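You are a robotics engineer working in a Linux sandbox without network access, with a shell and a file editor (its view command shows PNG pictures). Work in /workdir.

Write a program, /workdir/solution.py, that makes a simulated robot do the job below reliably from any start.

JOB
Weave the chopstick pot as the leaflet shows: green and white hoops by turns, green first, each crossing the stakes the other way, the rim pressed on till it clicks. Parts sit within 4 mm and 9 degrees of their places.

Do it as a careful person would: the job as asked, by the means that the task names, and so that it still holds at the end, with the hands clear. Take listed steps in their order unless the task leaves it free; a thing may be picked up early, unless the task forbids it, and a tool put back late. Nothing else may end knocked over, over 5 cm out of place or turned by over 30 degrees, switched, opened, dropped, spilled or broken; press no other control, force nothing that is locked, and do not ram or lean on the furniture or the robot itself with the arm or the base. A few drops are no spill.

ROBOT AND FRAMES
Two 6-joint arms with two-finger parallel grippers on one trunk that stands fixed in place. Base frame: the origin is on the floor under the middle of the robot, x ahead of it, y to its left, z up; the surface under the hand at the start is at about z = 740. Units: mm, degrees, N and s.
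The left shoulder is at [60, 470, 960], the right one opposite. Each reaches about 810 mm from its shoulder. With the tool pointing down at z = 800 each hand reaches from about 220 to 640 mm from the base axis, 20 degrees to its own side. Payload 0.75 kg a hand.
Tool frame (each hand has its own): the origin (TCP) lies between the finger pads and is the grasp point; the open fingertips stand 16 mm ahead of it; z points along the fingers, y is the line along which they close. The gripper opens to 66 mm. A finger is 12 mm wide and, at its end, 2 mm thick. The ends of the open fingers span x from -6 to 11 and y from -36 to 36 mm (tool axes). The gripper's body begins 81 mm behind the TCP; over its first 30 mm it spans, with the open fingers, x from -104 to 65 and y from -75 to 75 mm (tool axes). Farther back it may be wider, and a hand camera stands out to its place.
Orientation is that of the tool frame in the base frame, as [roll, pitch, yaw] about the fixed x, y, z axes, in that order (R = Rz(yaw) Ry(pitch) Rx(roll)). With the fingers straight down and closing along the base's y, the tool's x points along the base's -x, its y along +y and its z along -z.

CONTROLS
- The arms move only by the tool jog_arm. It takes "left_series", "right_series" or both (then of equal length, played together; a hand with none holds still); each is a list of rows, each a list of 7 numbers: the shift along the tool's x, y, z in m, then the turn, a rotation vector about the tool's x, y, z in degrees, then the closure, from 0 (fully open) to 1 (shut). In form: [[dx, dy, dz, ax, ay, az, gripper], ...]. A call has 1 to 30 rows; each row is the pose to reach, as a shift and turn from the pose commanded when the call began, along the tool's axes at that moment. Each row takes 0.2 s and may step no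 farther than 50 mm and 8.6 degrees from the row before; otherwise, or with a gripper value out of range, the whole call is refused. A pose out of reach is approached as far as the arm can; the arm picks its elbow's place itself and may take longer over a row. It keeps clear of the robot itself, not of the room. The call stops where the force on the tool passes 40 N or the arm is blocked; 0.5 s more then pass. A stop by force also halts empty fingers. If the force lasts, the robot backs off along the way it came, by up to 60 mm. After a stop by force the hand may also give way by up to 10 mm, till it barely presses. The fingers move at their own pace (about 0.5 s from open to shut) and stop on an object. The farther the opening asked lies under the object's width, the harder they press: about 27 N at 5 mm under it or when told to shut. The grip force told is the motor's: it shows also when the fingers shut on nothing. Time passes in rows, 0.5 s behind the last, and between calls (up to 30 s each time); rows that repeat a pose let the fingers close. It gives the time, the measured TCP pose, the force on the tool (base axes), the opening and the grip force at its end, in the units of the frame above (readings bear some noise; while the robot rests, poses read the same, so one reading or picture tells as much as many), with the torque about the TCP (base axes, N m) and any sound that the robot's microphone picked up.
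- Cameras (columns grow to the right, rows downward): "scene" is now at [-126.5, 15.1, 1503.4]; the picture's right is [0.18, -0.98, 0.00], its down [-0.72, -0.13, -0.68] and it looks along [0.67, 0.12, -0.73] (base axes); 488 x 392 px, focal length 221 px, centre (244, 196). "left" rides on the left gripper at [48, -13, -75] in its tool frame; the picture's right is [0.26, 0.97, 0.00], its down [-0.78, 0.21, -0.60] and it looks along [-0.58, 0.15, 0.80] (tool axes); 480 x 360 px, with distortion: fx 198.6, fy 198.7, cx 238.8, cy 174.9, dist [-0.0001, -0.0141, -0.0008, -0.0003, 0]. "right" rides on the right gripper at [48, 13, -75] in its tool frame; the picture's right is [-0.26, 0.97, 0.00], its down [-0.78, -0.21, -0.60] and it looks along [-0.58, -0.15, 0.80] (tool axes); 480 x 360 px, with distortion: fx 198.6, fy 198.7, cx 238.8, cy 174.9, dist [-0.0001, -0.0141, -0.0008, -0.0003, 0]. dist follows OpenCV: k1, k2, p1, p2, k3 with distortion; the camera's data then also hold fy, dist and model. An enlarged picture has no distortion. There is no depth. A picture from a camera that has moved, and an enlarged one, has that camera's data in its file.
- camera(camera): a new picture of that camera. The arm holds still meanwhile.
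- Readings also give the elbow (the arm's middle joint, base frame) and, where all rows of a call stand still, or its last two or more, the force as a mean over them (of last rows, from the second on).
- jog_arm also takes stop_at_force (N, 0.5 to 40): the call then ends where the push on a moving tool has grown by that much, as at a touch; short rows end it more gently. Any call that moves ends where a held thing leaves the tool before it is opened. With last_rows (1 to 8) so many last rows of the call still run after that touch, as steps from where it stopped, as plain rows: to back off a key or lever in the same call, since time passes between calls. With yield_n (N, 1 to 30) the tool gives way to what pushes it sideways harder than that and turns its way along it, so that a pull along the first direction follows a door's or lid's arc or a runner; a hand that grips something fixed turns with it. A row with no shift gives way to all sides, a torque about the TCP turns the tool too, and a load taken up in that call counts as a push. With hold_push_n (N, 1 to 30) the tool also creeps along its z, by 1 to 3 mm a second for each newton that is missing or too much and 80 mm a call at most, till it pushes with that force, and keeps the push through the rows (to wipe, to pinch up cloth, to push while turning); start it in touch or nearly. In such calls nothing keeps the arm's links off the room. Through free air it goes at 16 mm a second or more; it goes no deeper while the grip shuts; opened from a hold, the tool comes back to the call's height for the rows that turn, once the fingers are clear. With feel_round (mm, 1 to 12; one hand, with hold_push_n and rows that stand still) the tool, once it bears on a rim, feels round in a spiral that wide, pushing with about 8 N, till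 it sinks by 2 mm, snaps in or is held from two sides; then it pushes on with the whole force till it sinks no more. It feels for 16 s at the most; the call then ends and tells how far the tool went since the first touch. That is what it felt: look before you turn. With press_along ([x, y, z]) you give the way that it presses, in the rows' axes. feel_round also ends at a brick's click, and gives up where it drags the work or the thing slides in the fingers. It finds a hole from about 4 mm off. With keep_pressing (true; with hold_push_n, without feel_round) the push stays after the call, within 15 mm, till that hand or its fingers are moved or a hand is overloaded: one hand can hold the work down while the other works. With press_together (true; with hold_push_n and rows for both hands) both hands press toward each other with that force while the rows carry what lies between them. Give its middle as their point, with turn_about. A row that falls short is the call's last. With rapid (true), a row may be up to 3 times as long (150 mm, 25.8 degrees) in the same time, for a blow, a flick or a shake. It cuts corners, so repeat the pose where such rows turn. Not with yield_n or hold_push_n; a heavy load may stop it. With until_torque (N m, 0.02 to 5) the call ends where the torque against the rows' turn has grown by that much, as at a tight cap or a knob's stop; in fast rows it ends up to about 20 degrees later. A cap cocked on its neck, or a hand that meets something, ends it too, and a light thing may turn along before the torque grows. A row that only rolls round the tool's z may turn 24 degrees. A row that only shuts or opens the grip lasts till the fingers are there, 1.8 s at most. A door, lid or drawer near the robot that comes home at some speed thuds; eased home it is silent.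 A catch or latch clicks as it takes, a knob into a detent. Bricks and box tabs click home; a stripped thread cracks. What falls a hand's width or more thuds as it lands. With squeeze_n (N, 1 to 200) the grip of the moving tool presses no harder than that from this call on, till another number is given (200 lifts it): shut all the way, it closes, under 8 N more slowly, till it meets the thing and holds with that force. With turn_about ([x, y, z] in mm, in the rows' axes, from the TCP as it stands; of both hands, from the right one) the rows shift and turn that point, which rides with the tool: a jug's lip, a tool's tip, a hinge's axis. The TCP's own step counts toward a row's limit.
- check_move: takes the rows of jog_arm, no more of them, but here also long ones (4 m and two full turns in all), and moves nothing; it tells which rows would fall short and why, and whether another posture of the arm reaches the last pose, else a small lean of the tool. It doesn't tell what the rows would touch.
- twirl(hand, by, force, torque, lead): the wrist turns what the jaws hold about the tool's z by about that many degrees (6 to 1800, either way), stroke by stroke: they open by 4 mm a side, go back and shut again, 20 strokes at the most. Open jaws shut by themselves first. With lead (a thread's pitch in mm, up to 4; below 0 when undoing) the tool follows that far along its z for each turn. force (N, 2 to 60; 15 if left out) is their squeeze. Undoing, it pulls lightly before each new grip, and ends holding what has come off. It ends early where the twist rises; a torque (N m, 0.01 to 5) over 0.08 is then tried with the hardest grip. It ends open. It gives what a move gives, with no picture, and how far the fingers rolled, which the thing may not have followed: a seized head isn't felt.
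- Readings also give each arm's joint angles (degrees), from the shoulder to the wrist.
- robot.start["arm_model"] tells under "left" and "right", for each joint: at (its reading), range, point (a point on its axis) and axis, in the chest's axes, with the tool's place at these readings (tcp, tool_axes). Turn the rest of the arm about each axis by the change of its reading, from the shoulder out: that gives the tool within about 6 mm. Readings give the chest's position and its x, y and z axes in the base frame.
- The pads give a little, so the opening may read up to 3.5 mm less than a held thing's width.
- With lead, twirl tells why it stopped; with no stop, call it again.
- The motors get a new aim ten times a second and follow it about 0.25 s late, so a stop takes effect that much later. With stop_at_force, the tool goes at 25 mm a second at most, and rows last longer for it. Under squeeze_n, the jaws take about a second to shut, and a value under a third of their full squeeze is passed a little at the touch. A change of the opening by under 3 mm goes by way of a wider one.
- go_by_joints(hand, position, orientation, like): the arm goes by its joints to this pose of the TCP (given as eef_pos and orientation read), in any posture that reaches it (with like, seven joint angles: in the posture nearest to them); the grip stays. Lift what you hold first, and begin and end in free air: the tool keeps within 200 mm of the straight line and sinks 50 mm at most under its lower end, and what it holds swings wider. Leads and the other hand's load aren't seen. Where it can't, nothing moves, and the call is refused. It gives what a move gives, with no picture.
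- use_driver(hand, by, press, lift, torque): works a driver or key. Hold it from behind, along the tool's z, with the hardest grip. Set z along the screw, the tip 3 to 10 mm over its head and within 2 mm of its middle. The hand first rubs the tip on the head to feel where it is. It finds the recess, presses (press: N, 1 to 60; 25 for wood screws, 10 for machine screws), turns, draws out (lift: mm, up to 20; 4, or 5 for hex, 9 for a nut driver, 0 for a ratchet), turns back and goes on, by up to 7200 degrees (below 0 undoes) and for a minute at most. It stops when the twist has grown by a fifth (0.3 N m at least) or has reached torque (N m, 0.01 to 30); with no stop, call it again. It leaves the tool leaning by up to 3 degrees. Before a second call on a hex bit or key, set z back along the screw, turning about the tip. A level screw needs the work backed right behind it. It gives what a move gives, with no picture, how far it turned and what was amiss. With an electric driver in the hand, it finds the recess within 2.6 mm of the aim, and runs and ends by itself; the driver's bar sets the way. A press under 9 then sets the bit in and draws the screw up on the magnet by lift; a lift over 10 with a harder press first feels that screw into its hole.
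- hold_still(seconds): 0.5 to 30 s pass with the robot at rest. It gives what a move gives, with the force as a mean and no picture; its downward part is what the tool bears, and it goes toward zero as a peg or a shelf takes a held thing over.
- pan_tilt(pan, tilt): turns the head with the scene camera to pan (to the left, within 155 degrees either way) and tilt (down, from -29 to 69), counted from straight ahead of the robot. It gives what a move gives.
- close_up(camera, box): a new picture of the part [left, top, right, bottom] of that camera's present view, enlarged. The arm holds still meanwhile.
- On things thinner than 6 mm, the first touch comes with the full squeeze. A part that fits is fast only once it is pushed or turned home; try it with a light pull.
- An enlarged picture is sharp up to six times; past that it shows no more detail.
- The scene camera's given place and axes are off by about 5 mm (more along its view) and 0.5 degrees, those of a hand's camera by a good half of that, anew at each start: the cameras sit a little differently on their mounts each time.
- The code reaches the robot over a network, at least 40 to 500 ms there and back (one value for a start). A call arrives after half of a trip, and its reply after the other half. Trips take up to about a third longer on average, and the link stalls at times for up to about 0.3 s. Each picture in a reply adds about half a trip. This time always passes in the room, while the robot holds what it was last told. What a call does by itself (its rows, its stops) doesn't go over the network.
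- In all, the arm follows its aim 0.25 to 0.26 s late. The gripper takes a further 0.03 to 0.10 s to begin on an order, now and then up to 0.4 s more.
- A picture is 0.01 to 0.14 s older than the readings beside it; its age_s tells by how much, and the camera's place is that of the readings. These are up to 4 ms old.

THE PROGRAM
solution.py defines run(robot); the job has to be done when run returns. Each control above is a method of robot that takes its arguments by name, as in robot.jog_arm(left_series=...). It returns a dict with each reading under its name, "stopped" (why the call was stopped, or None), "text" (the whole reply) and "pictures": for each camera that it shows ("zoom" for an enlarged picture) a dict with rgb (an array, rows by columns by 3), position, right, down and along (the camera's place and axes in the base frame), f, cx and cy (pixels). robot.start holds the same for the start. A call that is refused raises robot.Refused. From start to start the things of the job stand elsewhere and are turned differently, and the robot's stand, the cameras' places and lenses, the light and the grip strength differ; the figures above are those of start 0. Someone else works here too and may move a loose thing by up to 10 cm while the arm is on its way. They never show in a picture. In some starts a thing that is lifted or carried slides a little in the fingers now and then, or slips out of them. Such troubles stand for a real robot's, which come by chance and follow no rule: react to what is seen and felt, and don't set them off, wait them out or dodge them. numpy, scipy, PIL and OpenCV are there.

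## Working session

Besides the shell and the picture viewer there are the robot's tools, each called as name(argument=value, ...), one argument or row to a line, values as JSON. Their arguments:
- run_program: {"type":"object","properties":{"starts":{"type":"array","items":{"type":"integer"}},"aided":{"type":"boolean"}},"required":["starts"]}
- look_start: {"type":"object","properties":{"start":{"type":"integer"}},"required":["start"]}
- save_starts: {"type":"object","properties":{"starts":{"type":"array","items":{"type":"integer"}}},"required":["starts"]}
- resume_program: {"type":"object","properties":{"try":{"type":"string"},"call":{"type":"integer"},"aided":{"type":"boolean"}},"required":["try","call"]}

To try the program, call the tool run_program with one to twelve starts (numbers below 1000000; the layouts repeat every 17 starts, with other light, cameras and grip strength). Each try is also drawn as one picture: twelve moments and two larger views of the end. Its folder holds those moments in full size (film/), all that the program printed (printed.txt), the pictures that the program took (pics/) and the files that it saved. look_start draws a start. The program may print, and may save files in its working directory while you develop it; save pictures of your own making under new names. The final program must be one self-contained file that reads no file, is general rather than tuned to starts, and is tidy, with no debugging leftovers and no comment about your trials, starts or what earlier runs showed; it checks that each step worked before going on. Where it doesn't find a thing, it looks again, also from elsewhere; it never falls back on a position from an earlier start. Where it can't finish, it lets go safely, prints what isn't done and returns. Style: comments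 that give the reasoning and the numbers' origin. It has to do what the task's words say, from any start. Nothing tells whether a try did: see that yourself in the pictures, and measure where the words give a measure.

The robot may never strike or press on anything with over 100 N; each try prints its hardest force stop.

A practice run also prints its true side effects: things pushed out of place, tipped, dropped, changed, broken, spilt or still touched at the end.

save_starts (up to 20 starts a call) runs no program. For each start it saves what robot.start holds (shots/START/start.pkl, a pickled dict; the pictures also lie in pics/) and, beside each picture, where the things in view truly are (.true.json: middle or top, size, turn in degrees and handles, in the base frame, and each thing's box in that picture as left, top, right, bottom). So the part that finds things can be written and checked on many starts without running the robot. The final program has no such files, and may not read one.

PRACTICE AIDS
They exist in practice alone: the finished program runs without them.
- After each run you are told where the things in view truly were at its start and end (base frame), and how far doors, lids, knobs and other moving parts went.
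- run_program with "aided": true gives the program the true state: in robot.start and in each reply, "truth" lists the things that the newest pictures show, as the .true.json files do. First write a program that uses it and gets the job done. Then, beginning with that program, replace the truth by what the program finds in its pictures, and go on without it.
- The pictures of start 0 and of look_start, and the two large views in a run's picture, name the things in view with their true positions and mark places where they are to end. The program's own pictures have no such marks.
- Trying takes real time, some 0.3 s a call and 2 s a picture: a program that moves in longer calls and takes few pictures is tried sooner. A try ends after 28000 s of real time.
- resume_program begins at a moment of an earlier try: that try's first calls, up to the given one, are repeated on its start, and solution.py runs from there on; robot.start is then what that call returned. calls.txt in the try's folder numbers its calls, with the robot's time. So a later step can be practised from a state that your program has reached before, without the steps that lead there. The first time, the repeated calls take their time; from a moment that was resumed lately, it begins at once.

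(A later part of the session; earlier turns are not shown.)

```bash
cd /workdir && cat src/c_arm.py src/d_parts.py
```

```text
# ---------------------------------------------------------------- arms

# Links, from robot.start["arm_model"]: shoulder to elbow, elbow to wrist, wrist to TCP.
UPPER, FORE, HAND = 305.9, 300., 199.8
# The middle of the fingertips. This and the finger's shape are from the hand cameras' pictures.
TIP = np.array([3., 0, 16])
# A finger: corners (x, y from its pad outward, z) of the wedge and of the knuckle behind it.
FINGER = [np.array([[x, y, z] for xs, ys, z in part for x in xs for y in ys], float) for part in (
    [((-3, 9), (-.5, 4), 17), ((-25, 19), (-.5, 25), -34)],
    [((-40, 19), (0, 25), -34), ((-45, 28), (5, 27), -43), ((-45, 28), (5, 30), -62)])]
# The edges of its outline: the back, the end and the lower side.
FINGER_EDGES = np.vstack([line([7.9, 3.3, 16], [13.7, 15.1, -12], 14), line([-1.65, .35, 16], [7.9, .35, 16], 12),
                          line([-11.6, 3, -12], [-1.65, .35, 16], 14)])
# The gripper's body with the camera, from the task's figures.
BODY = np.array([[x, y, -56] for x in (-104, 80) for y in (-75, 75)], float)
# Height of the TCP on its way: the fingertips and a held ring clear the stakes by 30 mm.
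CRUISE = 955
# x and z of the front edge of the robot's own deck, from check_move.
DECK = 160, 890
SHOULDER = np.eye(6)[1]


def clearance(T, opening, points):
    """How far the hand at pose T stays off these points, and off the robot's own deck."""
    x, y, z = app(inv(T), points).T
    behind, ahead, aside = (np.interp(z, [-56, -35, -34, 17], sizes) for sizes in (
        [104, 45, 25, 3], [80, 28, 19, 9], [75, opening / 2 + 30, opening / 2 + 25, opening / 2 + 4]))
    body = app(T, BODY)
    return min(np.max([-behind - x, x - ahead, abs(y) - aside, z - 17], 0).min(),
               np.maximum(body[:, 0] - DECK[0], body[:, 2] - DECK[1]).min())


class Arm:
    """One arm with its camera, made to go where it is told to within a millimetre.

    Joints are counted as waist, shoulder, elbow, roll, wrist and spin. Two things stand
    between a command and the tool. Friction leaves each joint behind its aim by an amount
    that depends on the way it last moved (lag); the aims are led by that much. And the
    readings are off by some degrees (errors); pictures of level things show by how much.
    """

    def __init__(self, robot, name):
        self.robot, self.name = robot, name
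        self.side = 1 if name == 'left' else -1
        self.shoulder = np.array([60, 470 * self.side, 960.])
        self.read(robot.start)
        self.aim, self.closure = self.forward(self.q), 0.
        first = View(robot.start['pictures'][name])
        self.lens = first.f, first.centre
        self.mount = self.told_mount = inv(self.aim) @ first.pose
        # Reading minus aim after moving up (first row) and down; refined with every move.
        self.lag = np.array([[-.15, -.2, 0, -.15, -.2, -.3], [.15, 2., .85, .15, .1, .3]])
        # The six joints' errors, and x, y and yaw of the thing in view; the task tells of 2 to 6 degrees.
        self.errors, self.doubt = np.zeros(9), np.diag([1.5, 1.5, 1.5, 3, 3, 3, 0, 0, 0]) ** 2
        self.keep_errors()
        # What the fingers hold, its pose in the tool's frame, and the opening that lets it go.
        self.held = self.hold = self.release = None

    # ---- kinematics

    def forward(self, q):
        upper = rot([0, 0, q[0]]) @ rot([0, q[1], 0])
        fore = upper @ rot([0, q[2], 0])
        tool = fore @ rot([0, 0, q[3]]) @ rot([0, q[4], 0]) @ rot([0, 0, q[5]])
        return pose(self.shoulder + UPPER * upper[:, 2] + FORE * fore[:, 2] + HAND * tool[:, 2], tool)

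    def wrist(self, T):
        return T[:3, 3] - HAND * T[:3, 2] - self.shoulder

    def backward(self, T):
        """Joints for a pose; one out of reach gives the stretched arm."""
        w = self.wrist(T)
        d = np.clip(norm(w), 50, UPPER + FORE - .01)
        shoulder = np.degrees(np.arctan2(norm(w[:2]), w[2])
                              - np.arccos((UPPER ** 2 + d * d - FORE ** 2) / (2 * UPPER * d)))
        elbow = np.degrees(np.arccos((d * d - UPPER ** 2 - FORE ** 2) / (2 * UPPER * FORE)))
        rest = (rot([0, 0, heading(w)]) @ rot([0, shoulder + elbow, 0])).T @ T[:3, :3]
        return np.r_[heading(w), shoulder, elbow, Rotation.from_matrix(rest).as_euler('ZYZ', degrees=True)]

    def joints(self, T):
        return self.backward(T) - self.errors[:6]

    @property
    def tool(self):
        return self.forward(self.q + self.errors[:6])

    def reaches(self, T, spare=10):
        """Whether a pose is within reach, with a bend left in the elbow and room in the joints."""
        q, w = self.joints(T), self.wrist(T)
        return (norm(w[:2]) > 150 and norm(w) < UPPER + FORE - spare
                and q[1] < 86 and abs(q[3]) < 80 and 12 < q[4] < 120 and abs(q[5]) < 160)

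    def within(self, T):
        """The pose, drawn toward the shoulder as far as it takes to be in reach."""
        w = self.wrist(T)
        over = norm(w[:2]) - np.sqrt((UPPER + FORE - 10) ** 2 - w[2] ** 2)
        return pose(max(over, 0) * way(heading(-w))) @ T

    def distance(self, T):
        return norm(T[:2, 3] - self.shoulder[:2])

    def bearing(self, T):
        """Direction from a place toward the shoulder: the tool's yaw with no spin."""
        return heading(self.shoulder[:2] - T[:2, 3])

    # ---- seeing

    def camera(self, q, errors):
        return self.forward(q + errors[:6]) @ self.mount

    def vantage(self, T, distance, turn=0, lean=5):
        """The steepest pose from which the camera sees a place in front of the fingers."""
        sight = self.mount[:3, 3] + distance * unit(np.array([-.22, 0, 1]))
        turned = [down(self.bearing(T), a) @ rot([0, 0, turn]) for a in range(lean, -50, -5)]
        poses = [pose(T[:3, 3] - R @ sight, R) for R in turned]
        return next((X for X in poses if self.reaches(X, 15) and X[2, 3] > CRUISE - 20),
                    self.within(poses[len(poses) // 2]))

    def look(self, points, fingers=False):
        """The closest enlargement that shows these points; the fingers are left out of it."""
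        f, centre = self.lens
        c = app(inv(self.camera(self.q, self.errors)), np.reshape(points, (-1, 3)))
        size = np.array([480, 360])
        uv = np.clip(centre + f * c[:, :2] / np.maximum(c[:, 2:], 1), 0, size)
        half = size * np.clip((np.ptp(uv, axis=0) / size).max(), 1 / 6, .99) / 2
        middle = np.clip((uv.min(0) + uv.max(0)) / 2, half, size - half)
        reply = self.robot.close_up(camera=self.name, box=np.r_[middle - half, middle + half].tolist())
        view = View(reply['pictures']['zoom'])
        view.q = self.q = self.backward(view.pose @ inv(self.told_mount))
        view.pose, view.tool = self.camera(self.q, self.errors), self.tool
        return view if fingers else view.behind(app(view.tool, (part + [0, self.opening / 2, 0]) * [1, side, 1])
                                                for side in (-1, 1) for part in FINGER)

    def find_mount(self):
        """The camera sits some millimetres off its told place; the fingers show by how much."""
        one = FINGER_EDGES + [0, self.opening / 2, 0, 0, 0, 0]
        marks = np.vstack([one, one * [1, -1, 1, -1, 1, -1]])
        view = self.look(app(self.tool, marks[:, :3] * [1.5, 1.2, 1]), fingers=True)
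        model = [(view, lambda T, view: marks, np.array([0, 1., 0]))]
        rough = scan(model, [view.tool @ pose([0, 0, z]) for z in range(-8, 9, 2)], nudges((9, .8), (9, .8)), .6)
        seen = fit(model, rough, (4, 4, 4, .05, .05, .1))
        rec('mount', view, T=seen.pose, m=marks); log('mount', self.name, six(inv(view.tool) @ seen.pose), seen.share)  #D
        if seen.share > .7:
            self.mount = inv(seen.pose) @ view.tool @ self.mount
        return seen.share > .7

    def calibrate(self, view, seen, height, again=False):
        """Refines the errors (Kalman filter) from a level thing of known height.

        The errors change a little with posture, so each new thing starts from the base ones;
        again tells that it is the thing last seen, and hasn't moved. Returns its new pose.
        """
        relative = inv(view.pose) @ seen.pose
        if not again:
            self.errors = self.base[0].copy()
            T = self.camera(view.q, self.errors) @ relative
            self.errors[6:] = *T[:2, 3], heading(T[:3, 0])
            self.doubt = self.base[1] + np.diag([.2] * 6 + [300, 300, 100]) ** 2

        def gaps(x):
            return six(inv(level(x[6:], height, x[8])) @ self.camera(view.q, x) @ relative)

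        # What constant errors leave unexplained between near postures: .5 mm and .25 degrees.
        x, noise = self.errors, seen.doubt + np.diag([.5, .5, .5, .25, .25, .25]) ** 2
        for _ in range(2):
            gap, slopes = slope_of(gaps, x)
            gain = self.doubt @ slopes.T @ np.linalg.inv(slopes @ self.doubt @ slopes.T + noise)
            x = self.errors - gain @ (gap + slopes @ (self.errors - x))
        self.errors, self.doubt = x, self.doubt - gain @ slopes @ self.doubt
        return self.camera(view.q, x) @ relative

    def keep_errors(self):
        self.base = self.errors, np.pad(self.doubt[:6, :6], (0, 3))

    # ---- moving

    def read(self, reply):
        R = Rotation.from_euler('xyz', reply[self.name + '_orientation'], degrees=True).as_matrix()
        self.q = self.backward(pose(reply[self.name + '_eef_pos'], R))
        self.force = np.array(reply[self.name + '_contact_force'])
        self.opening = reply[self.name + '_gripper_width']
        self.reply = reply

    def rise(self):
        """Goes up by the one control that takes a pose outright; from then on the aim is known."""
        self.aim = self.within(raised(self.forward(self.q), max(5, 1025 - self.tool[2, 3])))
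        angles = Rotation.from_matrix(self.aim[:3, :3]).as_euler('xyz', degrees=True)
        self.read(self.robot.go_by_joints(hand=self.name, position=self.aim[:3, 3].tolist(), orientation=angles.tolist(),
                                          like=list(self.reply[self.name + '_joint angles'])))
        log('rise', self.name, self.q - self.backward(self.aim))  #D

    def send(self, aims):
        """Plays joint aims as rows of jog_arm. Returns whether it ran to the end."""
        poses, last = [], self.backward(self.aim)
        for q in aims:
            step = six(inv(self.forward(last)) @ self.forward(q))
            count = int(max(norm(step[:3]) / 46, norm(step[3:]) / 8)) + 1
            poses += [self.forward(last + (q - last) * (i + 1) / count) for i in range(count)]
            last = q
        for i in range(0, len(poses), 30):
            rows = [[*(six(inv(self.aim) @ T) * ([.001] * 3 + [1] * 3)).tolist(), self.closure]
                    for T in poses[i:i + 30]]
            self.read(self.robot.jog_arm(**{self.name + '_series': rows}))
            self.aim = poses[i:i + 30][-1]
            note(self)  #D
            if self.reply['stopped']:
                self.aim = self.forward(self.q)
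                return False
        return True

    def follow(self, path, free=True):
        """Goes through joint readings, leading each joint by its lag.

        In free air it learns the lag, and a stop is a trouble.
        """
        path = np.array([self.q, *path])
        sense = np.sign(np.diff(path, axis=0)) * (np.ptp(path, axis=0) > .03)
        lead = sense * (self.lag[1] - self.lag[0]) / 2 - self.lag.mean(0)
        done = self.send([path[0] + lead[0], *(path[1:] + lead), path[-1] + lead[-1]])
        if free:
            if not done:
                raise Trouble(f'the {self.name} arm was stopped: {self.reply["stopped"]}')
            rec('mv', kind='move', aim=path[-1] + lead[-1], q=self.q, sense=sense[-1], target=path[-1], arm=self.name)  #D
            miss = np.clip(self.q - path[-1], -1, 1)
            self.lag += miss * np.where(sense[-1] > 0, [[.4], [.2]], [[.2], [.4]]) * abs(sense[-1])

    def between(self, A, B, step):
        """Joint readings along the straight way from A to B, easing in and out."""
        first, last = self.joints(A), self.joints(B)
        count = int(1.3 * max(norm(B[:3, 3] - A[:3, 3]) / step, norm(last - first) / 7)) + 1
        path = []
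        for t in np.arange(1, count + 1) / count:
            t = .5 * t + .25 - .25 * np.cos(np.pi * t)
            z = unit(A[:3, 2] * (1 - t) + B[:3, 2] * t)
            x = unit(np.cross([0, 1, 0], z))
            wrist = self.shoulder + self.wrist(A) * (1 - t) + self.wrist(B) * t
            q = self.joints(pose(wrist + HAND * z, np.c_[x, np.cross(z, x), z]))
            path.append(np.r_[q[:5], first[5] * (1 - t) + last[5] * t])
        return path

    def move(self, *poses, step=35, free=True):
        poses = [self.tool, *poses]
        self.follow([q for A, B in zip(poses, poses[1:]) for q in self.between(A, B, step)], free)

    def lane(self, T, height=CRUISE):
        """The way from a pose up to a height."""
        rise = height - T[2, 3]
        return [self.within(raised(T, rise * t)) for t in (.4, 1) if rise > 5]

    def travel(self, T, height=CRUISE):
        """Up, across and down, so that nothing on the table is in the way."""
        self.move(*self.lane(self.tool, height), *self.lane(T, height)[::-1], T)

    def park(self):
        self.travel(pose([330, 470 * self.side, 1020], down(180)))

    def swing(self, point, depth):
        """Where a point (base frame) gets as the shoulder alone lowers it by depth, and the joints' change."""
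        arm = point - self.shoulder
        reach = norm(arm[:2])
        return point + depth * np.r_[arm[:2] * arm[2] / reach ** 2, -1], SHOULDER * np.degrees(depth / reach)

    def trim(self, T, point=TIP, near=1.2, height=0, tries=5):
        """Brings a point (tool frame) to where pose T has it, or to where it can sink there from that height.

        On small steps the joints stick and then jump by 3 mm. A dying wobble leaves each in the middle
        of its play instead, with a scatter of .6 mm; the shoulder comes from above, as it will go on.
        Returns whether it got within near.
        """
        goal = app(T, point)
        target = self.joints(T) - self.swing(goal, height)[1]
        for _ in range(tries):
            sag, play = self.lag.mean(0), (self.lag[1] - self.lag[0]) / 2
            wobble = np.array([(play + size) * sense for size, sense in zip(
                (.5, .4, .3, .2, .1, 0, 0, 0), (-1, 1, -1, 1, -1, 1, 0, 0))])
            wobble[:, 1] = play[1] * np.array([-1, -1, -1, 1, 1, 1, 1, 1]) - [.9, .9, .9, .9, .45, 0, 0, 0]
            if not self.send(target - sag + wobble):
                raise Trouble(f'the {self.name} arm was stopped: {self.reply["stopped"]}')
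            self.lag += .5 * np.clip(self.q - target, -1, 1)
            now = app(self.tool, point)
            miss = self.swing(now, now[2] - goal[2])[0] - goal
            log('      trim', miss[:2], now[2] - goal[2] - height, self.q - target); rec('mv', kind='trim', aim=target - sag, q=self.q, arm=self.name)  #D
            if norm(miss) < near and abs(now[2] - goal[2] - height) < 2:
                return True
        return False

    def sink(self, point, depth):
        """Lowers a point (tool frame) by the shoulder alone, which strays least from its way."""
        change = self.swing(app(self.tool, point), depth)[1]
        aim = self.backward(self.aim)
        aim[1] = self.q[1] - self.lag[0, 1]
        self.send([aim + change * t for t in [*np.linspace(0, 1, int(depth / 3.5) + 2)[1:], 1]])

    def load(self, force, q):
        """How far the joints' aims must lead for the fingertips to press down with a force.

        Shoulder and elbow give by 1 degree for 5.6 N m. A lower aim for the tool would push sideways too.
        """
        lever = slope_of(lambda q: app(self.forward(q), TIP), q)[1][2] * 180 / np.pi / 1000
        return -force * lever / 5.6 * [0, 1, 1, 0, 0, 0]

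    def press(self, force):
        self.follow([self.q + self.load(force, self.q) * t for t in (.3, .6, 1, 1.001, 1.002)], free=False)

    def set_jaws(self, opening):
        """The opening that the jaws take during the next move."""
        self.closure = float(np.clip(1 - opening / 66, 0, 1))

    def grip(self, opening):
        self.set_jaws(opening)
        self.send([self.q - self.lag.mean(0)] * 4)


# ---------------------------------------------------------------- the parts
# Sizes were measured in close pictures of the parts. A pose is that of the middle of the top.

TABLE = 740


def rays(*radii):
    return np.stack([circle(r, 0, 20)[:, :2] for r in radii], 1)


def grip_at(hold, depth, turn, lean):
    """The tool's pose with its fingertips depth below a hold, closing along the hold's y."""
    return hold @ pose([0, 0, -depth], down(turn, lean)) @ pose(-TIP)


class Stake:
    """Thin along x, blunt at its lower end, and pointed over its top 8 mm."""
    name, length = 'stake', 151
    end = np.array([0., 0, -length])
    shape = Shape([box(1.25, 5.5, -length), box(1.25, 5.5, -8), box(.4, 2, 0)], spacing=1)
    # Bamboo is yellower than the foot and the table, whatever the shade.
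    tone = np.array([-1, 2.2, -1])
    # (grip, opening): by its faces, or else by its edges, which lets the hand lean along the rack.
    # Deeper or wider, the fingers would push the stakes next to it.
    grips = ([(grip_at(spin(90), 20, turn, lean), 10) for turn in (0, 180) for lean in (0, -9, 9, -18, 18)]
             + [(grip_at(np.eye(4), 20, turn, lean), 18) for turn in (0, 180) for lean in (-16, -20, -24)])

    @classmethod
    def part(cls, low, high):
        def marks_of(T, view):
            marks = cls.shape.outline(T, view)
            return marks[(marks[:, 2] >= low) & (marks[:, 2] <= high)]
        return marks_of

    def measure_top(self, view, T):
        model = [(view, self.part(-40, 0), self.tone)]
        T = scan(model, [T], nudges((8, .7), (8, .7)), .6)
        return fit(model, T, (3, 3, .7, 1, 1.5, 3), (6, 4, 3, 2, 2))

    def measure_held(self, arm):
        """The pads fix it in all but its swing about the closing axis, so only that is sought far."""
        T = arm.tool @ arm.hold
        views = [arm.look(app(T, [*box(20, 20, -self.length), [0, 0, -35]])), arm.look(app(T, self.end + [0, 0, 8]))]
        T = views[0].tool @ arm.hold
        model = [(view, self.part(-self.length, -25), self.tone) for view in views]
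        swing = abs(arm.hold[1, :2]) > .7
        T = scan(model, [T], nudges(None, None, None, *[(8, .25) if free else (1.5, .15) for free in swing]), .4)
        seen = fit(model, T, (*np.where(swing, .7, 1.2), .5, *np.where(swing, 3, .7), 1), (6, 4, 3, 2, 2))
        rec('held', views[0], T=seen.pose, kind='Stake', share=seen.share); rec('end', views[1], T=seen.pose, kind='Stake')  #D
        return seen._replace(pose=inv(views[0].tool) @ seen.pose)

    def pieces(self):
        return [self.shape.corners]


class Thing:
    """Something on the table.

    top: the height of its top. period: the turn after which it looks the same. tone and rise:
    how, and by how much, it stands out from the red-brown table. For spokes, slack and
    headings, see View.search.
    """
    slack, headings, turns, least_share = 3, (0,), (0,), .6

    def __init__(self):
        # Its pose, and the errors with which each arm last saw it.
        self.pose, self.errors = None, {}

    @property
    def hue(self):
        return self.tone

    def model(self, view, T=None):
        """What to fit; given a rough pose, without what is hidden there."""
        return [(view, self.shape.outline, self.tone)]

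    def measure(self, view, T):
        """Its sighting, from a pose that is right to within 7 mm across and 8 % in range."""
        starts = [pose((T[:3, 3] - view.place) * far) @ T @ spin(turn)
                  for far in (0, -.04, .04, -.08, .08) for turn in (0, -4, 4)]
        T = scan(self.model(view), starts, nudges((7, 1.4), (7, 1.4)), 1)
        # The search for edges begins 2.5 mm to each side.
        first = max(6, round(2.5 * view.f / norm(T[:3, 3] - view.place)))
        return fit(self.model(view, T), T, (10, 10, 10, 4, 4, 5), (first, first, 6, 5, 4, 3, 2, 2, 1.5))

    def find(self, view, near, half):
        """Sightings of such things within half of a place, the nearest first."""
        found = []
        for _, T in view.search(self, near[:3, 3], half)[:5]:
            T = scan(self.model(view), [T @ spin(turn) for turn in self.turns], nudges((6, 2), (6, 2)), 1.5)
            found.append(self.measure(view, T))
        return sorted(filter(self.sure, found), key=lambda seen: apart(seen.pose, near))

    def sure(self, seen):
        """True outlines are found to two thirds or more, those of look-alikes to a half at most."""
        return seen.share > self.least_share and abs(seen.pose[2, 3] - self.top) < 25 and tilt(seen.pose) < 12

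    def level(self, T):
        """The nearest pose in which it lies on the table."""
        return level(T[:2, 3], self.top, heading(T[:3, 0]))

    def solid(self):
        """Points on it for the hand to keep clear of."""
        return app(self.pose, circle(self.radius, 0, 24))

    def room(self, points):
        """Distance from its edge, as seen from above."""
        return norm(points - self.pose[:2, 3]) - self.radius

    def around(self, margin):
        return app(self.pose, circle(self.radius + margin, 0, 12))


class Ring(Thing):
    """A hoop or the rim. It is gripped by the upper half of its wall, with a hold's x along that."""

    def grips(self, holds, lean):
        return [grip_at(hold, 7, turn, lean) for hold in holds for turn in (0, 180)]

    @property
    def opening(self):
        return self.wall + 15

    def pieces(self):
        corners = self.shape.corners.reshape(self.shape.rings, -1, 3)
        return [corners[:, [i - 1, i]].reshape(-1, 3) for i in range(corners.shape[1])]

    def measure_held(self, arm):
        view = arm.look(app(arm.tool @ arm.hold, np.vstack([circle(52, z, 12) for z in (5, -20)])))
        # It may have swung about the fingertips, mostly about the closing axis.
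        tips = view.tool @ pose(TIP)
        starts = [bump(tips, [0, 0, 0, 0, swing, turn]) @ pose(-TIP) @ arm.hold
                  for swing in (0, -6, 6, -12, 12) for turn in (0, -4, 4, -8, 8)]
        T = scan(self.model(view), starts, nudges((3, 1), (3, 1), (4, 2)), .7)
        seen = fit(self.model(view), T, (4, 4, 4, 6, 6, 6), (8, 6, 4, 3, 2, 2, 1.5))
        rec('held', view, T=seen.pose, kind=type(self).__name__, share=seen.share)  #D
        return seen._replace(pose=inv(view.tool) @ seen.pose)


class Hoop(Ring):
    """Its x points at a flat that runs outside a stake."""
    radius, period, wall, height = 43, 90, 1.4, 14.3
    top = TABLE + height
    shape = Shape([hoop_ring(.69, -height), hoop_ring(.69, 0), hoop_ring(-.69, 0), hoop_ring(-.69, -height)], True)
    spokes, slack, turns = rays(39, 57, 21), 6, range(0, 90, 5)
    # The slants lie between stakes; the flats don't, and serve only to move it on the table.
    holds = [spin(90 * k) @ level((35.6, 13.8 * s), 0, 138 * s) for k in range(4) for s in (-1, 1)]
    other_holds = [spin(90 * k) @ level((41.5, 0), 0, 90) for k in range(4)]


class Green(Hoop):
    name, tone, rise = 'green hoop', np.array([-1, .6, 0]), .5


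class White(Hoop):
    name, tone, rise = 'white hoop', np.array([-.6, 0, 1.]), .55
    # The tone is blind to shadows, but takes green for white.
    hue = np.array([0, 0, 1.])


class Rim(Ring):
    """It has a funnelled groove underneath, which takes the stakes at any turn."""
    name, tone, rise = 'rim', np.array([0, 1., -1]), 1
    radius, period, wall, height = 44.25, 1, 12.5, 14
    top = TABLE + height
    shape = Shape([circle(r, z) for r, z in ((44.25, -14), (44.25, -2), (42.25, 0),
                                              (33.75, 0), (31.75, -2), (31.75, -14))], True, 9)
    spokes = rays(38, 58, 19)
    holds, other_holds = [spin(a) @ level((38, 0), 0, 90) for a in range(0, 360, 20)], []


class Holder(Thing):
    """A block with eight slots for stakes, some of them filled."""

    def __init__(self, filled=()):
        super().__init__()
        self.filled = set(filled)

    def seat(self, k):
        """The pose of a stake in slot k."""
        return self.slots[k] @ pose([0, 0, Stake.length - self.depth])

    def outline(self, T, view):
        return np.vstack([self.edge] + [moved(self.slots[k], self.mouth) for k in range(8) if k not in self.filled])

    def cover(self):
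        """Solids that stand on it and hide a part of it."""
        return [np.vstack([app(self.slots[k], box(1.25, 5.5, 0)), app(self.seat(k), box(1.25 + self.sway, 5.5, 0))])
                for k in self.filled]

    def model(self, view, T=None):
        return [(view if T is None else view.behind(app(T, c) for c in self.cover()), self.outline, self.tone)]

    def solid(self):
        columns = [app(self.seat(k), box(1.25 + self.sway, 5.5, z))
                   for k in self.filled for z in np.linspace(self.depth - Stake.length, 0, 12)]
        return app(self.pose, np.vstack([self.edge[:, :3]] + columns))


class Rack(Holder):
    """Its slots are wide, so the tops of its stakes sway by 3 mm along the row."""
    name, tone, rise = 'rack', np.array([0, 1, -.5]), .17
    # The leaflet's edge is as bright and straight, but not as yellow.
    hue = np.array([0, 1, -.85])
    top, period, depth, sway = TABLE + 30, 180, 24, 3.5
    slots = [pose([28 * k - 98, 0, 0]) for k in range(8)]
    # As many marks on an end as on a side: only the ends tell where it is along its length.
    corners = box(115, 22.1, 0)
    edge = np.vstack([line(a, b, 50) for a, b in zip(np.roll(corners, 1, 0), corners)])
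    mouth = loop(box(1.85, 6.4, 0)[::-1], 3)
    spokes = np.array([[[x, 12 * s], [x, 38 * s]] for x in range(-105, 106, 30) for s in (-1, 1)]
                      + [[[108 * s, y], [132 * s, y]] for s in (-1, 1) for y in (-12, -4, 4, 12)])
    slack, headings, least_share = 4, range(0, 180, 5), .78

    def room(self, points):
        return off_line(points, *app(self.pose, [[-100, 0, 0], [100, 0, 0]])[:, :2]) - 25

    def around(self, margin):
        return app(self.pose, box(115 + margin, 22 + margin, 0))


class Pot(Holder):
    """The foot, and what has been built on it."""
    name, tone, rise = 'foot', np.array([.5, .5, 0]), .45
    top, radius, period, depth, sway = TABLE + 26, 50, 45, 22, .5
    tips = Stake.length - depth
    slots = [spin(45 * k) @ pose([38, 0, 0]) for k in range(8)]
    # The bevel round its top, and each slot's mouth and throat.
    edge = np.vstack([loop(circle(50, -2, 96), 9), loop(circle(48, 0, 96), 9)])
    mouth = np.vstack([loop(box(2.37, 6.75, 0)[::-1], 2), loop(box(1.37, 5.75, -1.2)[::-1], 2)])
    spokes, turns = np.vstack([rays(44, 66), rays(20, 66)]), range(0, 45, 3)

    def __init__(self):
        super().__init__()
        self.rings = []

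    def place(self, n):
        """Where hoop n ends; each is turned by one stake against the one below."""
        return level((0, 0), Hoop.height * (n + 1), 45 * n)

    def cover(self):
        hoops = [app(self.place(n), Hoop.shape.corners) for n in range(len(self.rings))]
        return super().cover() + ([np.vstack(hoops)] if hoops else [])

    def tops(self, T, view):
        return np.vstack([moved(self.seat(k), Stake.part(-13, 0)(T @ self.seat(k), view)) for k in self.filled])

    def model(self, view, T=None):
        """Once all stakes stand, it is their tops that matter."""
        return super().model(view, T) + [(view, self.tops, Stake.tone)] * (len(self.filled) == 8)

    def around(self, margin):
        heights = (0, self.tips) if len(self.filled) == 8 else (0,)
        return app(self.pose, np.vstack([circle(self.radius + margin - z / 12, z, 12) for z in heights]))
```

```bash
cd /workdir && cat src/e_job.py | sed -n 1,300p
```

```text
# ---------------------------------------------------------------- the job

# The leaflet's order, after the stakes.
WEAVE = [Green, White] * 4 + [Rim]
# Middles of the pictures that cover the table within the arms' reach, each 230 mm to all sides.
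SPOTS = {'left': [(480, 150), (280, 230), (430, 520), (260, 560), (600, 480), (600, 180), (430, 0),
                  (200, 200), (330, 60), (430, 340), (200, 400), (430, 700)],
         'right': [(430, -200), (260, -180), (600, -170), (430, -400), (260, -20), (260, -350), (600, -350)]}
# With a stake hanging straight, the left arm works well up to this far from its shoulder.
NEAR_ENOUGH = 525


class Lost(Trouble):
    """A thing isn't where it was: the table has to be looked over again."""


def cheapest(options, what):
    """The rest of the option (cost, ...) that costs least."""
    best = min(options, key=lambda option: option[0], default=(np.inf,))
    if best[0] == np.inf:
        raise Lost(f'no way to {what}')
    return best[1:]


class Job:
    """What is known of the table and the pot, and the steps that lead on from there.

    The left arm builds the pot. The right one brings it what lies out of its reach.
    """

    def __init__(self, robot):
        self.arms = self.left, self.right = Arm(robot, 'left'), Arm(robot, 'right')
        self.busy = None
        self.pot, self.rack, self.rings = Pot(), Rack(range(8)), []
        self.ready = self.surveyed = self.clicked = self.ferrying = False
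        # Places that are surely on the table, and the way that the foot is to be dragged.
        self.places = self.corridor = None

    @property
    def things(self):
        return [thing for thing in (self.pot, self.rack, *self.rings) if thing.pose is not None]

    def step(self):
        holding = [arm for arm in self.arms if arm.held]
        if not self.ready:
            self.get_ready()
        elif not self.surveyed:
            self.survey()
        elif holding:
            arm, = holding
            if isinstance(arm.held, Stake):
                self.plant()
            elif not self.ferrying:
                self.weave()
            else:
                self.lay_down(arm)
        elif not self.pot.filled and self.left.distance(self.pot.pose) > NEAR_ENOUGH:
            self.fetch_foot()
        elif len(self.pot.filled) < 8:
            self.take_stake()
        elif len(self.pot.rings) < len(WEAVE):
            self.take_next_ring()
        else:
            self.press_rim()

    # ---- looking

    def use(self, arm, thing=None):
        """Clears the table for one arm, which takes up the errors with which it last saw a thing."""
        if self.busy not in (None, arm):
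            self.busy.park()
        self.busy = arm
        arm.errors = (thing.errors if thing else {}).get(arm.name, arm.base[0])

    def look(self, arm, points):
        view = arm.look(points)
        return view.behind(app(view.tool @ arm.hold, piece) for piece in arm.held.pieces()) if arm.held else view

    def place(self, arm, thing, view, seen, again=False):
        """Takes a sighting as a thing's pose, in the one of its like turns that is nearest to the old."""
        if thing.pose is not None:
            turn = heading((inv(seen.pose) @ thing.pose)[:3, 0])
            seen = seen._replace(pose=seen.pose @ spin(turn - wrap(turn, thing.period)))
        old = thing.pose  #D
        thing.pose = arm.calibrate(view, seen, thing.top, again)
        thing.errors[arm.name] = arm.errors
        log('    see', arm.name, thing.name, six(thing.pose), 'moved', old is not None and six(inv(old) @ seen.pose), round(seen.share, 2), arm.errors[:6])  #D

    def see(self, arm, thing, again=False):
        """Measures a thing from where the hand is."""
        view = self.look(arm, thing.around(10))
        seen = thing.measure(view, thing.pose)
        rec('see', view, T=seen.pose, T0=thing.pose, thing=copy.deepcopy(thing), share=seen.share)  #D
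        if not thing.sure(seen):
            view = self.look(arm, thing.around(55))
            seen = next(iter(thing.find(view, thing.pose, 40)), None)
            rec('refind', view, T=seen and seen.pose, T0=thing.pose, thing=copy.deepcopy(thing))  #D
            if seen is None:
                raise Lost(f'the {thing.name} is not where it was')
        self.place(arm, thing, view, seen, again)
        return view

    def see_held(self, arm):
        seen = arm.held.measure_held(arm)
        log('    held', arm.held.name, six(inv(arm.hold) @ seen.pose), round(seen.share, 2), arm.opening)  #D
        if seen.share < .5:
            raise Trouble(f'the {arm.held.name} is not seen in the fingers')
        arm.hold = seen.pose

    def overlook(self, arm, xy):
        spot = level(xy, TABLE + 15)
        self.use(arm)
        arm.travel(arm.vantage(spot, 420))
        view = self.look(arm, app(spot, circle(230, 0, 12)))
        rec('over', view, spot=spot, arm=arm.name)  #D
        return view, spot

    def get_ready(self):
        for arm in self.arms:
            arm.rise()
        self.busy = self.left
        self.study(self.right, White())
        self.study(self.left, self.pot)
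        self.ready = True

    def study(self, arm, thing):
        """Finds the arm's errors by seeing one thing with the hand turned three ways."""
        mounted = False
        for xy in SPOTS[arm.name]:
            view, spot = self.overlook(arm, xy)
            if not mounted:
                mounted = arm.find_mount()
                view.pose = arm.camera(view.q, arm.errors)
            rims = Rim().find(view, spot, 230)
            found = [seen for seen in thing.find(view, spot, 230) if all(apart(seen.pose, rim.pose) > 50 for rim in rims)]
            if found and mounted:
                break
        else:
            raise Trouble(f'found no {thing.name}')
        thing.pose = thing.level(min(found, key=lambda seen: abs(arm.distance(seen.pose) - 430)).pose)
        for count, (turn, distance) in enumerate(((0, 300), (80, 260), (-80, 260), (0, 240))):
            # Aslant, because seen along its axis a ring looks the same whichever way it is tilted.
            arm.travel(arm.vantage(thing.pose, distance, turn, lean=-15))
            self.see(arm, thing, again=count > 0)
        arm.keep_errors()
        log('studied', arm.name, arm.errors, np.sqrt(np.diag(arm.doubt)))  #D

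    def missing(self, found):
        """The kinds of which fewer have been found than the pot still needs."""
        have = [type(thing) for thing in found + self.pot.rings + [arm.held for arm in self.arms]]
        return [kind for kind in (Pot, Rack, Rim, Green, White) if have.count(kind) < max(1, WEAVE.count(kind))]

    def survey(self):
        """Looks the table over, till everything is found."""
        found, spots = [], [(arm, xy) for arm in self.arms for xy in SPOTS[arm.name]]
        while spots and self.missing(found):
            # The white hoops and the rim mostly lie to the right, the rest to the left.
            side = self.left if {Pot, Rack, Green} & set(self.missing(found)) else self.right
            arm, xy = spots.pop(next((i for i, (arm, _) in enumerate(spots) if arm is side), 0))
            view, spot = self.overlook(arm, xy)
            for kind in self.missing(found):
                if arm is self.right and issubclass(kind, Holder):
                    continue
                for seen in {Pot: self.pot, Rack: self.rack}.get(kind, kind()).find(view, spot, 230):
                    # The rim comes first, as its edges can pass for a white hoop's.
                    if kind in self.missing(found) and all(other.room(seen.pose[:2, 3]) > 10 for other in found):
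                        thing = {Pot: self.pot, Rack: self.rack}.get(kind, kind())
                        self.place(arm, thing, view, seen)
                        thing.pose = thing.level(thing.pose)
                        found.append(thing)
        self.rings = [thing for thing in found if isinstance(thing, Ring)]
        if self.missing(found):
            raise Lost(f'found no {self.missing(found)[0].name}')
        if self.places is None:
            self.chart()
        self.surveyed = True

    def chart(self):
        """Whatever lies between the parts is table."""
        hull = cv2.convexHull(np.float32([thing.pose[:2, 3] for thing in self.things]))
        grid = itertools.product(range(150, 800, 15), range(-500, 800, 15))
        self.places = np.array([xy for xy in grid if cv2.pointPolygonTest(hull, xy, False) > 0], float)

    # ---- planning

    def solids(self, but=None):
        return np.vstack([thing.solid() for thing in self.things if thing is not but])

    def strain(self, arm, T, opening, solids, least=8, lift=35):
        """How awkward a pose is: leaning, turned, stretched or near to things. Infinite if it can't be had."""
        if not (arm.reaches(T) and arm.reaches(raised(T, lift))):
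            return np.inf
        room, q = clearance(T, opening, solids), arm.joints(T)
        if room < least:
            return np.inf
        return 180 - tilt(T) + abs(q[5]) / 15 + max(0, 45 - q[2]) / 3 + max(0, 3 * least - room) * 16 / least

    def best_grip(self, arm, ring, holds, lean):
        solids = self.solids(but=ring)
        return min(((self.strain(arm, ring.pose @ G, ring.opening, solids), G) for G in ring.grips(holds, lean)),
                   key=lambda option: option[0])

    def best_place(self, arm, ring, G):
        """(cost, pose) of a free place for a ring with grip G, where the left arm gets at it well."""
        others, solids = [thing for thing in self.things if thing is not ring], self.solids(but=ring)
        room = np.min([thing.room(self.places) for thing in others], 0) - ring.radius
        # The hand needs 140 mm from the middle of the pot to come down beside its stakes.
        off_pot = off_line(self.places, *(self.corridor or [self.pot.pose[:2, 3]] * 2))
        far = norm(self.places - self.left.shoulder[:2])
        costs = (np.maximum(0, abs(far - 430) - 110) / 2 + np.maximum(0, 35 - room)
                 + np.maximum(0, 170 - off_pot) / 2 + norm(self.places - arm.shoulder[:2]) / 100)
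        costs[(room < 15) | (off_pot < 135) | (norm(self.places - arm.shoulder[:2]) > 720)] = np.inf
        best = np.inf, None
        for i in np.argsort(costs):
            if costs[i] + 180 - tilt(G) >= best[0]:
                break
            T = level(self.places[i], ring.top)
            T = T @ spin(arm.bearing(T) - heading(G[:3, 0]))
            for turn in (0, -35, 35, -70, 70):
                cost = costs[i] + self.strain(arm, T @ spin(turn) @ G, ring.opening, solids)
                best = min(best, (cost, T @ spin(turn)), key=lambda option: option[0])
        return best

    def ferry(self, ring):
        """Takes a ring up to lay it down elsewhere; the more the hand leans, the farther it gets."""
        options = []
        for arm, lean in itertools.product(self.arms, (0, -10, -20, -30, 15)):
            cost, G = self.best_grip(arm, ring, ring.holds + ring.other_holds, lean)
            if cost < np.inf:
                options.append((cost + self.best_place(arm, ring, G)[0], arm, G))
        self.take_ring(*cheapest(options, f'move a {ring.name}'), ring, ferrying=True)

    # ---- the foot

    def plan_drag(self):
        """The goal for the foot, the hand's pose on it and the rings that are in the way."""
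        arm, start, solids = self.left, self.pot.pose[:2, 3], self.rack.solid()
        options = []
        for goal in self.places[abs(norm(self.places - arm.shoulder[:2]) - 460) < 45]:
            path = np.linspace(start, goal, 8)
            room = self.rack.room(path) - Pot.radius
            if room.min() > min(12, room[0] - 1) and room[-1] > 25:
                rooms = [ring.room(path) - Pot.radius for ring in self.rings]
                blockers = [ring for ring, room in zip(self.rings, rooms) if room.min() < min(10, room[0] - 1) or room[-1] < 30]
                tight = sum(max(0, 50 - room[-1]) for room in rooms if room[-1] >= 30)
                options.append((150 * len(blockers) + norm(goal - start) + 2 * tight, goal, blockers))
        for _, goal, blockers in sorted(options, key=lambda option: option[0]):
            # Pressing ahead of the middle, so that the foot trails and doesn't slew.
            shift = np.r_[goal - start, 0]
            touch = level(start + 12 * unit(goal - start), Pot.top, arm.bearing(self.pot.pose))
            hands = [grip_at(touch, 0, turn, lean) for turn in range(-90, 91, 15) for lean in range(0, -36, -5)]
            costs = [max(self.strain(arm, pose(shift * t) @ T, 30, solids) for t in (0, .3, .6, 1)) for T in hands]
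            if min(costs) < np.inf:
                return goal, hands[np.argmin(costs)], blockers
        raise Lost('no way to bring the foot within reach')

    def fetch_foot(self):
        """The foot is too wide to grip, so the fingertips press on its top and draw it nearer."""
        arm, pot = self.left, self.pot
        goal, T, blockers = self.plan_drag()
        log('drag', pot.pose[:2, 3], goal, 'lean', 180 - tilt(T), [ring.name for ring in blockers])  #D
        self.corridor = pot.pose[:2, 3], goal
        if blockers:
            return self.ferry(blockers[0])
        G = inv(pot.pose) @ T
        self.use(arm, pot)
        arm.set_jaws(30)
        arm.travel(raised(T, 35))
        self.see(arm, pot)
        T = pot.pose @ G
        arm.move(raised(T, 10), step=12)
        arm.trim(raised(T, 10), near=3)
        arm.move(T, step=4, free=False)
        arm.press(10)
        shift = np.r_[goal - pot.pose[:2, 3], 0]
        start = arm.tool
        log('  touch', six(inv(T) @ start), arm.force)  #D
        steps = np.linspace(0, 1, int(norm(shift) / 8) + 2)[1:]
        path = [arm.joints(pose(shift * t) @ start) for t in steps]
        arm.follow([q + arm.load(10, q) for q in path], free=False)
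        log('  dragged', six(inv(pose(shift) @ T) @ arm.tool), arm.force)  #D
        pot.pose = pose([*(arm.tool - start)[:2, 3], 0]) @ pot.pose
        arm.move(raised(arm.tool, 35), step=12, free=False)
        self.corridor = None
        arm.set_jaws(66)
        arm.travel(arm.vantage(pot.pose, 260))
        pot.errors, pot.pose = {}, level(pot.pose[:2, 3], pot.top)
        view = self.look(arm, pot.around(70))
        found = pot.find(view, pot.pose, 60)
        if not found:
            raise Lost('the foot is not where it was drawn to')
        self.place(arm, pot, view, found[0])

    # ---- the stakes

    def best_slot(self, hold, opening):
        """(cost, slot, turn) for a stake so held. Far slots come first, so no stake stands in the way in."""
        arm, pot, solids = self.left, self.pot, self.solids()
        options = []
        for k, turn in itertools.product(set(range(8)) - pot.filled, (0, 180)):
```

```bash
cd /workdir && cat src/e_job.py | sed -n 300,530p; cat dev/dbg.py dev/rec.py dev/tail.py; ls dev; ls runs | tail -20
```

```text
        for k, turn in itertools.product(set(range(8)) - pot.filled, (0, 180)):
            T = pot.pose @ pot.seat(k) @ spin(turn) @ inv(hold)
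            # A stake between the camera and the slot hides it.
            camera, mouth = (T @ self.left.mount)[:2, 3], (pot.pose @ pot.slots[k])[:2, 3]
            hidden = sum(off_line((pot.pose @ pot.slots[j])[:2, 3], mouth, camera) < 9 for j in pot.filled)
            cost = self.strain(arm, T, opening, solids, least=1.5, lift=45) + 15 * hidden
            options.append((cost - arm.distance(pot.pose @ pot.slots[k]), k, turn))
        return min(options)

    def see_top(self, arm, T):
        view = arm.look(app(T, np.vstack([box(14, 14, 5), box(14, 14, -35)])))
        seen = Stake().measure_top(view, T)
        rec('top', view, T=seen.pose, kind='Stake', share=seen.share); log('    top', six(inv(T) @ seen.pose), round(seen.share, 2))  #D
        return seen

    def best_stake(self):
        """(slot in the rack, grip, opening). The nearest comes first, so no stake stands in the way out."""
        arm, rack, solids = self.left, self.rack, self.solids(but=self.rack)
        k = min(rack.filled, key=lambda k: arm.distance(rack.pose @ rack.seat(k)))
        return cheapest([(self.strain(arm, rack.pose @ rack.seat(k) @ G, opening, solids) + opening
                          + self.best_slot(inv(G), opening)[0], k, G, opening)
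                         for G, opening in Stake.grips], 'grip a stake')

    def take_stake(self):
        arm, rack = self.left, self.rack
        k, G, opening = self.best_stake()
        top = rack.pose @ rack.seat(k)
        log('take stake', k, 'lean', 180 - tilt(G), opening, arm.joints(top @ G))  #D
        self.use(arm, rack)
        arm.set_jaws(66)
        arm.travel(arm.within(raised(top @ G, 45)))
        self.see(arm, rack)
        top = rack.pose @ rack.seat(k)
        seen = self.see_top(arm, top)
        if seen.share < .5:
            raise Lost('a stake is not seen in the rack')
        top[:2, 3] = seen.pose[:2, 3]
        T = top @ G
        arm.set_jaws(opening)
        arm.move(raised(T, 28), step=15)
        arm.trim(raised(T, 28))
        arm.move(T, step=10)
        hold = inv(arm.tool) @ top
        log('  at', six(G @ hold))  #D
        arm.grip(0)
        # The pads centre it and square it.
        arm.held, arm.hold, arm.release = Stake(), pose((hold - inv(G))[:3, 3] * [1, 0, 1]) @ inv(G), opening
        rack.filled.remove(k)
        arm.move(raised(T, 35), step=10, free=False)
        log('  lifted', arm.opening)  #D

    def plant(self):
        """Sets the held stake into a slot, which takes it from 1.1 mm off at most."""
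        arm, pot = self.left, self.pot
        cost, k, turn = self.best_slot(arm.hold, arm.release)
        cheapest([(cost,)], 'reach a slot')
        log('plant', k, turn)  #D

        def goal(height):
            """The tool's pose with the stake's end that high over the slot's mouth."""
            return pot.pose @ pot.slots[k] @ level((0, 0), Stake.length + height, turn) @ inv(arm.hold)

        def end():
            return app(inv(pot.pose @ pot.slots[k]) @ arm.tool @ arm.hold, Stake.end)

        self.use(arm, pot)
        # Its end passes 15 mm over the other stakes.
        aloft = goal(pot.tips + 15)
        arm.travel(arm.within(aloft), aloft[2, 3])
        self.see(arm, pot)
        arm.move(*arm.lane(goal(12), aloft[2, 3])[::-1], goal(12))
        for attempt in range(10):
            self.see_held(arm)
            self.see(arm, pot)
            point = app(arm.hold, Stake.end)
            if not arm.trim(goal(0), point, near=.65, height=7):
                continue
            log('   end', end())  #D
            arm.sink(point, end()[2] + 5)
            log('   sunk', end(), arm.force)  #D
            if end()[2] < -1.5:
                break
            self.see(arm, pot); self.see_held(arm); log('   blocked', end())  #D
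            arm.move(goal(10), step=8, free=False)
        else:
            raise Trouble('the stake does not find its slot')
        arm.move(goal(2 - pot.depth), step=5, free=False)
        log('   in', end(), arm.force)  #D
        for force in (10, 18):
            arm.press(force)
            log('   pressed', force, end(), arm.force)  #D
            if end()[2] < 2.5 - pot.depth:
                break
        self.let_go(arm)
        pot.filled.add(k)
        self.see(arm, pot)
        if self.see_top(arm, pot.pose @ pot.seat(k)).share < .5:
            log('   NOT SEEN')  #D

    def let_go(self, arm):
        arm.grip(arm.release)
        arm.held = None
        arm.move(arm.within(raised(arm.tool, 40)), step=12, free=False)

    # ---- the rings

    def take_next_ring(self):
        rings = [ring for ring in self.rings if type(ring) is WEAVE[len(self.pot.rings)]]
        options = [(*self.best_grip(self.left, ring, ring.holds, lean), ring) for ring in rings for lean in (0, -8, -15, 8, 15)]
        cost, G, ring = min(options, key=lambda option: option[0])
        if cost < np.inf:
            self.take_ring(self.left, G, ring)
        else:
            self.ferry(min(rings, key=lambda ring: self.left.distance(ring.pose)))

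    def take_ring(self, arm, G, ring, ferrying=False):
        log('take', ring.name, arm.name, ferrying, 'lean', 180 - tilt(G), arm.joints(ring.pose @ G))  #D
        self.use(arm, ring)
        arm.set_jaws(ring.opening)
        arm.travel(arm.within(raised(ring.pose @ G, 70)))
        self.see(arm, ring)
        arm.move(raised(ring.pose @ G, 18), step=20)
        self.see(arm, ring)
        T = ring.pose @ G
        arm.trim(raised(T, 15))
        arm.move(T, step=8)
        hold = inv(arm.tool) @ ring.pose
        log('  at', six(hold @ G))  #D
        arm.grip(0)
        arm.held, arm.hold = ring, pose((hold - inv(G))[:3, 3] * [1, 0, 1]) @ inv(G)
        arm.release, self.ferrying = ring.wall + 8, ferrying
        self.rings.remove(ring)
        arm.move(arm.within(raised(T, 45)), step=15, free=False)
        self.see_held(arm)

    def lay_down(self, arm):
        ring = arm.held
        place, = cheapest([self.best_place(arm, ring, inv(arm.hold))], f'lay the {ring.name} down')
        log('lay down', six(place))  #D
        T = place @ inv(arm.hold)
        self.use(arm)
        arm.travel(arm.within(raised(T, 80)))
        view = self.look(arm, app(place, circle(70, -ring.height, 12))); rec('spot', view, T=place)  #D
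        arm.move(raised(T, 10), step=20)
        arm.move(T, step=5, free=False)
        log('  down', six(inv(T) @ arm.tool), arm.force)  #D
        ring.pose, ring.errors = level((arm.tool @ arm.hold)[:2, 3], ring.top, heading(place[:3, 0])), {}
        self.rings.append(ring)
        self.let_go(arm)
        self.see(arm, ring)

    def weave(self):
        """Threads the held ring over the tips of the stakes, which take it from 2.4 mm off at most."""
        arm, pot, ring = self.left, self.pot, self.left.held
        n, solids = len(pot.rings), self.solids(but=pot)

        def goal(gap, turn):
            return pot.pose @ level((0, 0), pot.tips + ring.height + gap, turn) @ inv(arm.hold)

        def offset():
            return six(inv(goal(0, turn) @ arm.hold) @ arm.tool @ arm.hold)

        turn, = cheapest([(self.strain(arm, goal(0, turn), arm.release, solids, lift=25), turn)
                          for turn in range(45 * n, 45 * n + 360, max(ring.period, 30))], 'reach the pot')
        log('weave', n, ring.name, turn, arm.joints(goal(0, turn)))  #D
        self.use(arm, pot)
        arm.travel(goal(25, turn))
        self.see(arm, pot)
        arm.move(goal(10, turn), step=10)
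        for _ in range(4):
            self.see_held(arm)
            self.see(arm, pot)
            log('   offset', offset())  #D
            point = app(arm.hold, [0, 0, -ring.height])
            if arm.trim(goal(-3, turn), point, near=1, height=9):
                break
        log('   poised', offset())  #D
        arm.sink(point, offset()[2] + (11 if isinstance(ring, Hoop) else 6))
        log('   down', offset(), arm.force)  #D
        self.see_held(arm)
        self.see(arm, pot)
        log('   seen', offset())  #D
        self.let_go(arm)
        pot.rings.append(ring)
        arm.set_jaws(66)  #D
        arm.travel(arm.vantage(pot.pose @ pose([0, 0, 70]), 240, lean=-20))  #D
        rec('woven', arm.look(pot.around(20)), thing=copy.deepcopy(pot))  #D

    def press_rim(self):
        arm, pot = self.left, self.pot
        self.use(arm, pot)
        arm.set_jaws(66)
        for force, side in itertools.product((12, 22, 32), (1, -1)):
            top = level(app(pot.pose, [0, 0, pot.tips])[:2], pot.pose[2, 3] + pot.tips + 8, arm.bearing(pot.pose))
            T = grip_at(top @ pose([15 * side, 0, 0]), 0, 0, 0)
            arm.travel(raised(T, 10), 0)
            arm.trim(raised(T, 10))
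            rec('rim', arm.look(app(top, circle(55, 0))), T=top)  #D
            arm.move(raised(T, -4), step=4, free=False)
            log('  touch', six(inv(T) @ arm.tool), arm.force)  #D
            arm.press(force)
            log('  press', force, side, six(inv(T) @ arm.tool), arm.force)  #D
            arm.move(raised(T, 12), step=6, free=False)
        arm.travel(arm.vantage(pot.pose @ pose([0, 0, 70]), 240, lean=-20))  #D
        rec('woven', arm.look(pot.around(20)), thing=copy.deepcopy(pot))  #D
        self.clicked = True


def run(robot):
    job = Job(robot)  #F
    job = make(robot)  #D
    troubles = 0
    while not job.clicked and troubles < 4:
        try:
            checkpoint(job)  #D
            job.step()
        except Trouble as trouble:
            log('TROUBLE', trouble)  #D
            print(trouble)
            troubles += 1
            job.surveyed = job.surveyed and not isinstance(trouble, Lost)
    for arm in job.arms:
        arm.park()
import time, json, pickle
np.set_printoptions(precision=2, suppress=True, linewidth=200)
def draw(v,marks,k=2,col=(0,255,255),im=None):
    if im is None: im=cv2.resize(v.rgb,None,fx=k,fy=k,interpolation=cv2.INTER_CUBIC)
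    if len(marks)==0: return im
    uv=v.pixel(marks[:,:3])
    for u,ok in zip(uv,v.shows(uv)):
        if np.isfinite(u).all() and abs(u).max()<5000: cv2.circle(im,tuple(int(a) for a in ((u+.5)*k-.5)*16),14,col if ok else (255,0,255),-1,cv2.LINE_AA,4)
    return im
def save(im,f='/tmp/m.png'): cv2.imwrite(f,np.ascontiguousarray(im[...,::-1]))
def tile(ims,cols):
    ims=list(ims); h=max(i.shape[0] for i in ims); w=max(i.shape[1] for i in ims)
    ims=[np.pad(i,((0,h-i.shape[0]),(0,w-i.shape[1]),(0,0))) for i in ims]; ims+=[ims[0]*0]*(-len(ims)%cols)
    return np.vstack([np.hstack(ims[i:i+cols]) for i in range(0,len(ims),cols)])
import os, traceback
REC=[]; CALLS=[0]; NOW=[0.]; STOP_AFTER=None; RESUME=None
_LOG=open('log.txt','w')
def log(*a):
    print('%4d %5.0f'%(CALLS[0],NOW[0]),*[round(float(x),2) if isinstance(x,(float,np.floating)) else x for x in a],file=_LOG,flush=True)
_RECF=open('rec.pk','wb')
def rec(tag,v=None,**k):
    d=dict(tag=tag,call=CALLS[0],**k)
    if 'thing' in d: d['kind']=type(d['thing']).__name__; t=d.pop('thing'); d['state']=dict(pose=t.pose,filled=getattr(t,'filled',None),rings=[type(r).__name__ for r in getattr(t,'rings',[])])
    if v is not None: d.update(png=cv2.imencode('.png',v.rgb)[1],f=v.f,centre=v.centre,pose=v.pose,q=v.q,tool=v.tool,hidden=cv2.imencode('.png',v.hidden)[1])
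    pickle.dump(d,_RECF); _RECF.flush()
def note(arm):
    r=arm.reply; extra={k:v for k,v in r.items() if 'sound' in k or 'hear' in k}
    lines=[l for l in r['text'].split('\n') if not l.startswith(('left_','right_','time_s','chest','head pan','left joints','right joints'))]
    if r['stopped'] or lines or extra: log('  !!',arm.name,r['stopped'],lines,extra)
class Counted:
    def __init__(s,robot): s._r=robot; s.start=robot.start; s.Refused=robot.Refused
    def __getattr__(s,n):
        f=getattr(s._r,n)
        def g(**k):
            r=f(**k); CALLS[0]+=1; NOW[0]=r.get('time_s',NOW[0]); return r
        return g
def _pack(x,seen):
    if type(x).__name__=='Counted': return ('robot',)
    if type(x).__name__ in ('Job','Arm','Pot','Rack','Green','White','Rim','Stake'):
        if id(x) in seen: return ('ref',id(x))
        seen.add(id(x)); return ('obj',id(x),type(x).__name__,{k:_pack(v,seen) for k,v in x.__dict__.items() if k!='reply'})
    if type(x) in (list,tuple): return ('seq',type(x).__name__,[_pack(v,seen) for v in x])
    return ('val',x)
def _unpack(p,robot,objs):
    if p[0]=='robot': return robot
    if p[0]=='ref': return objs[p[1]]
    if p[0]=='obj':
        o=objs[p[1]]=object.__new__(globals()[p[2]])
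        for k,v in p[3].items(): setattr(o,k,_unpack(v,robot,objs))
        return o
    if p[0]=='seq': return {'list':list,'tuple':tuple}[p[1]](_unpack(v,robot,objs) for v in p[2])
    return p[1]
class Enough(Exception): pass
def checkpoint(job):
    os.makedirs('cp',exist_ok=True); pickle.dump(_pack(job,set()),open('cp/%d.pkl'%CALLS[0],'wb')); log('--- step')
    if STOP_AFTER and STOP_AFTER(job): raise Enough
def make(robot):
    robot=Counted(robot)
    if not RESUME: return Job(robot)
    CALLS[0]=RESUME[1]; job=_unpack(pickle.load(open('/workdir/runs/%s/cp/%d.pkl'%RESUME,'rb')),robot,{})
    for arm in job.arms: arm.reply=robot.start
    return job
_run=run
def run(robot):
    try: _run(robot)
    except Enough: pass
    except Exception: log(traceback.format_exc()); print(traceback.format_exc()[-600:])
    print('calls',CALLS[0],'time',NOW[0])
arm1.py
bundle.py
dbg.py
e1.py
e10.py
e11.py
e2.py
e3.py
e4.py
e5.py
e6.py
e7.py
e8.py
e9.py
find_test.py
fingers.py
layouts.py
lib0.py
montage.py
pecks.py
plan_test.py
rec.py
show.py
tail.py
vis0.py
012_start15
012_start4
012_start5
012_start9
013_start5
013_start8
014_start8
015_start3
015_start5
016_start3
016_start5
017_start3
017_start5
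018_start3
019_start3
019_start5
020_start14
020_start3
020_start5
020_start8
```

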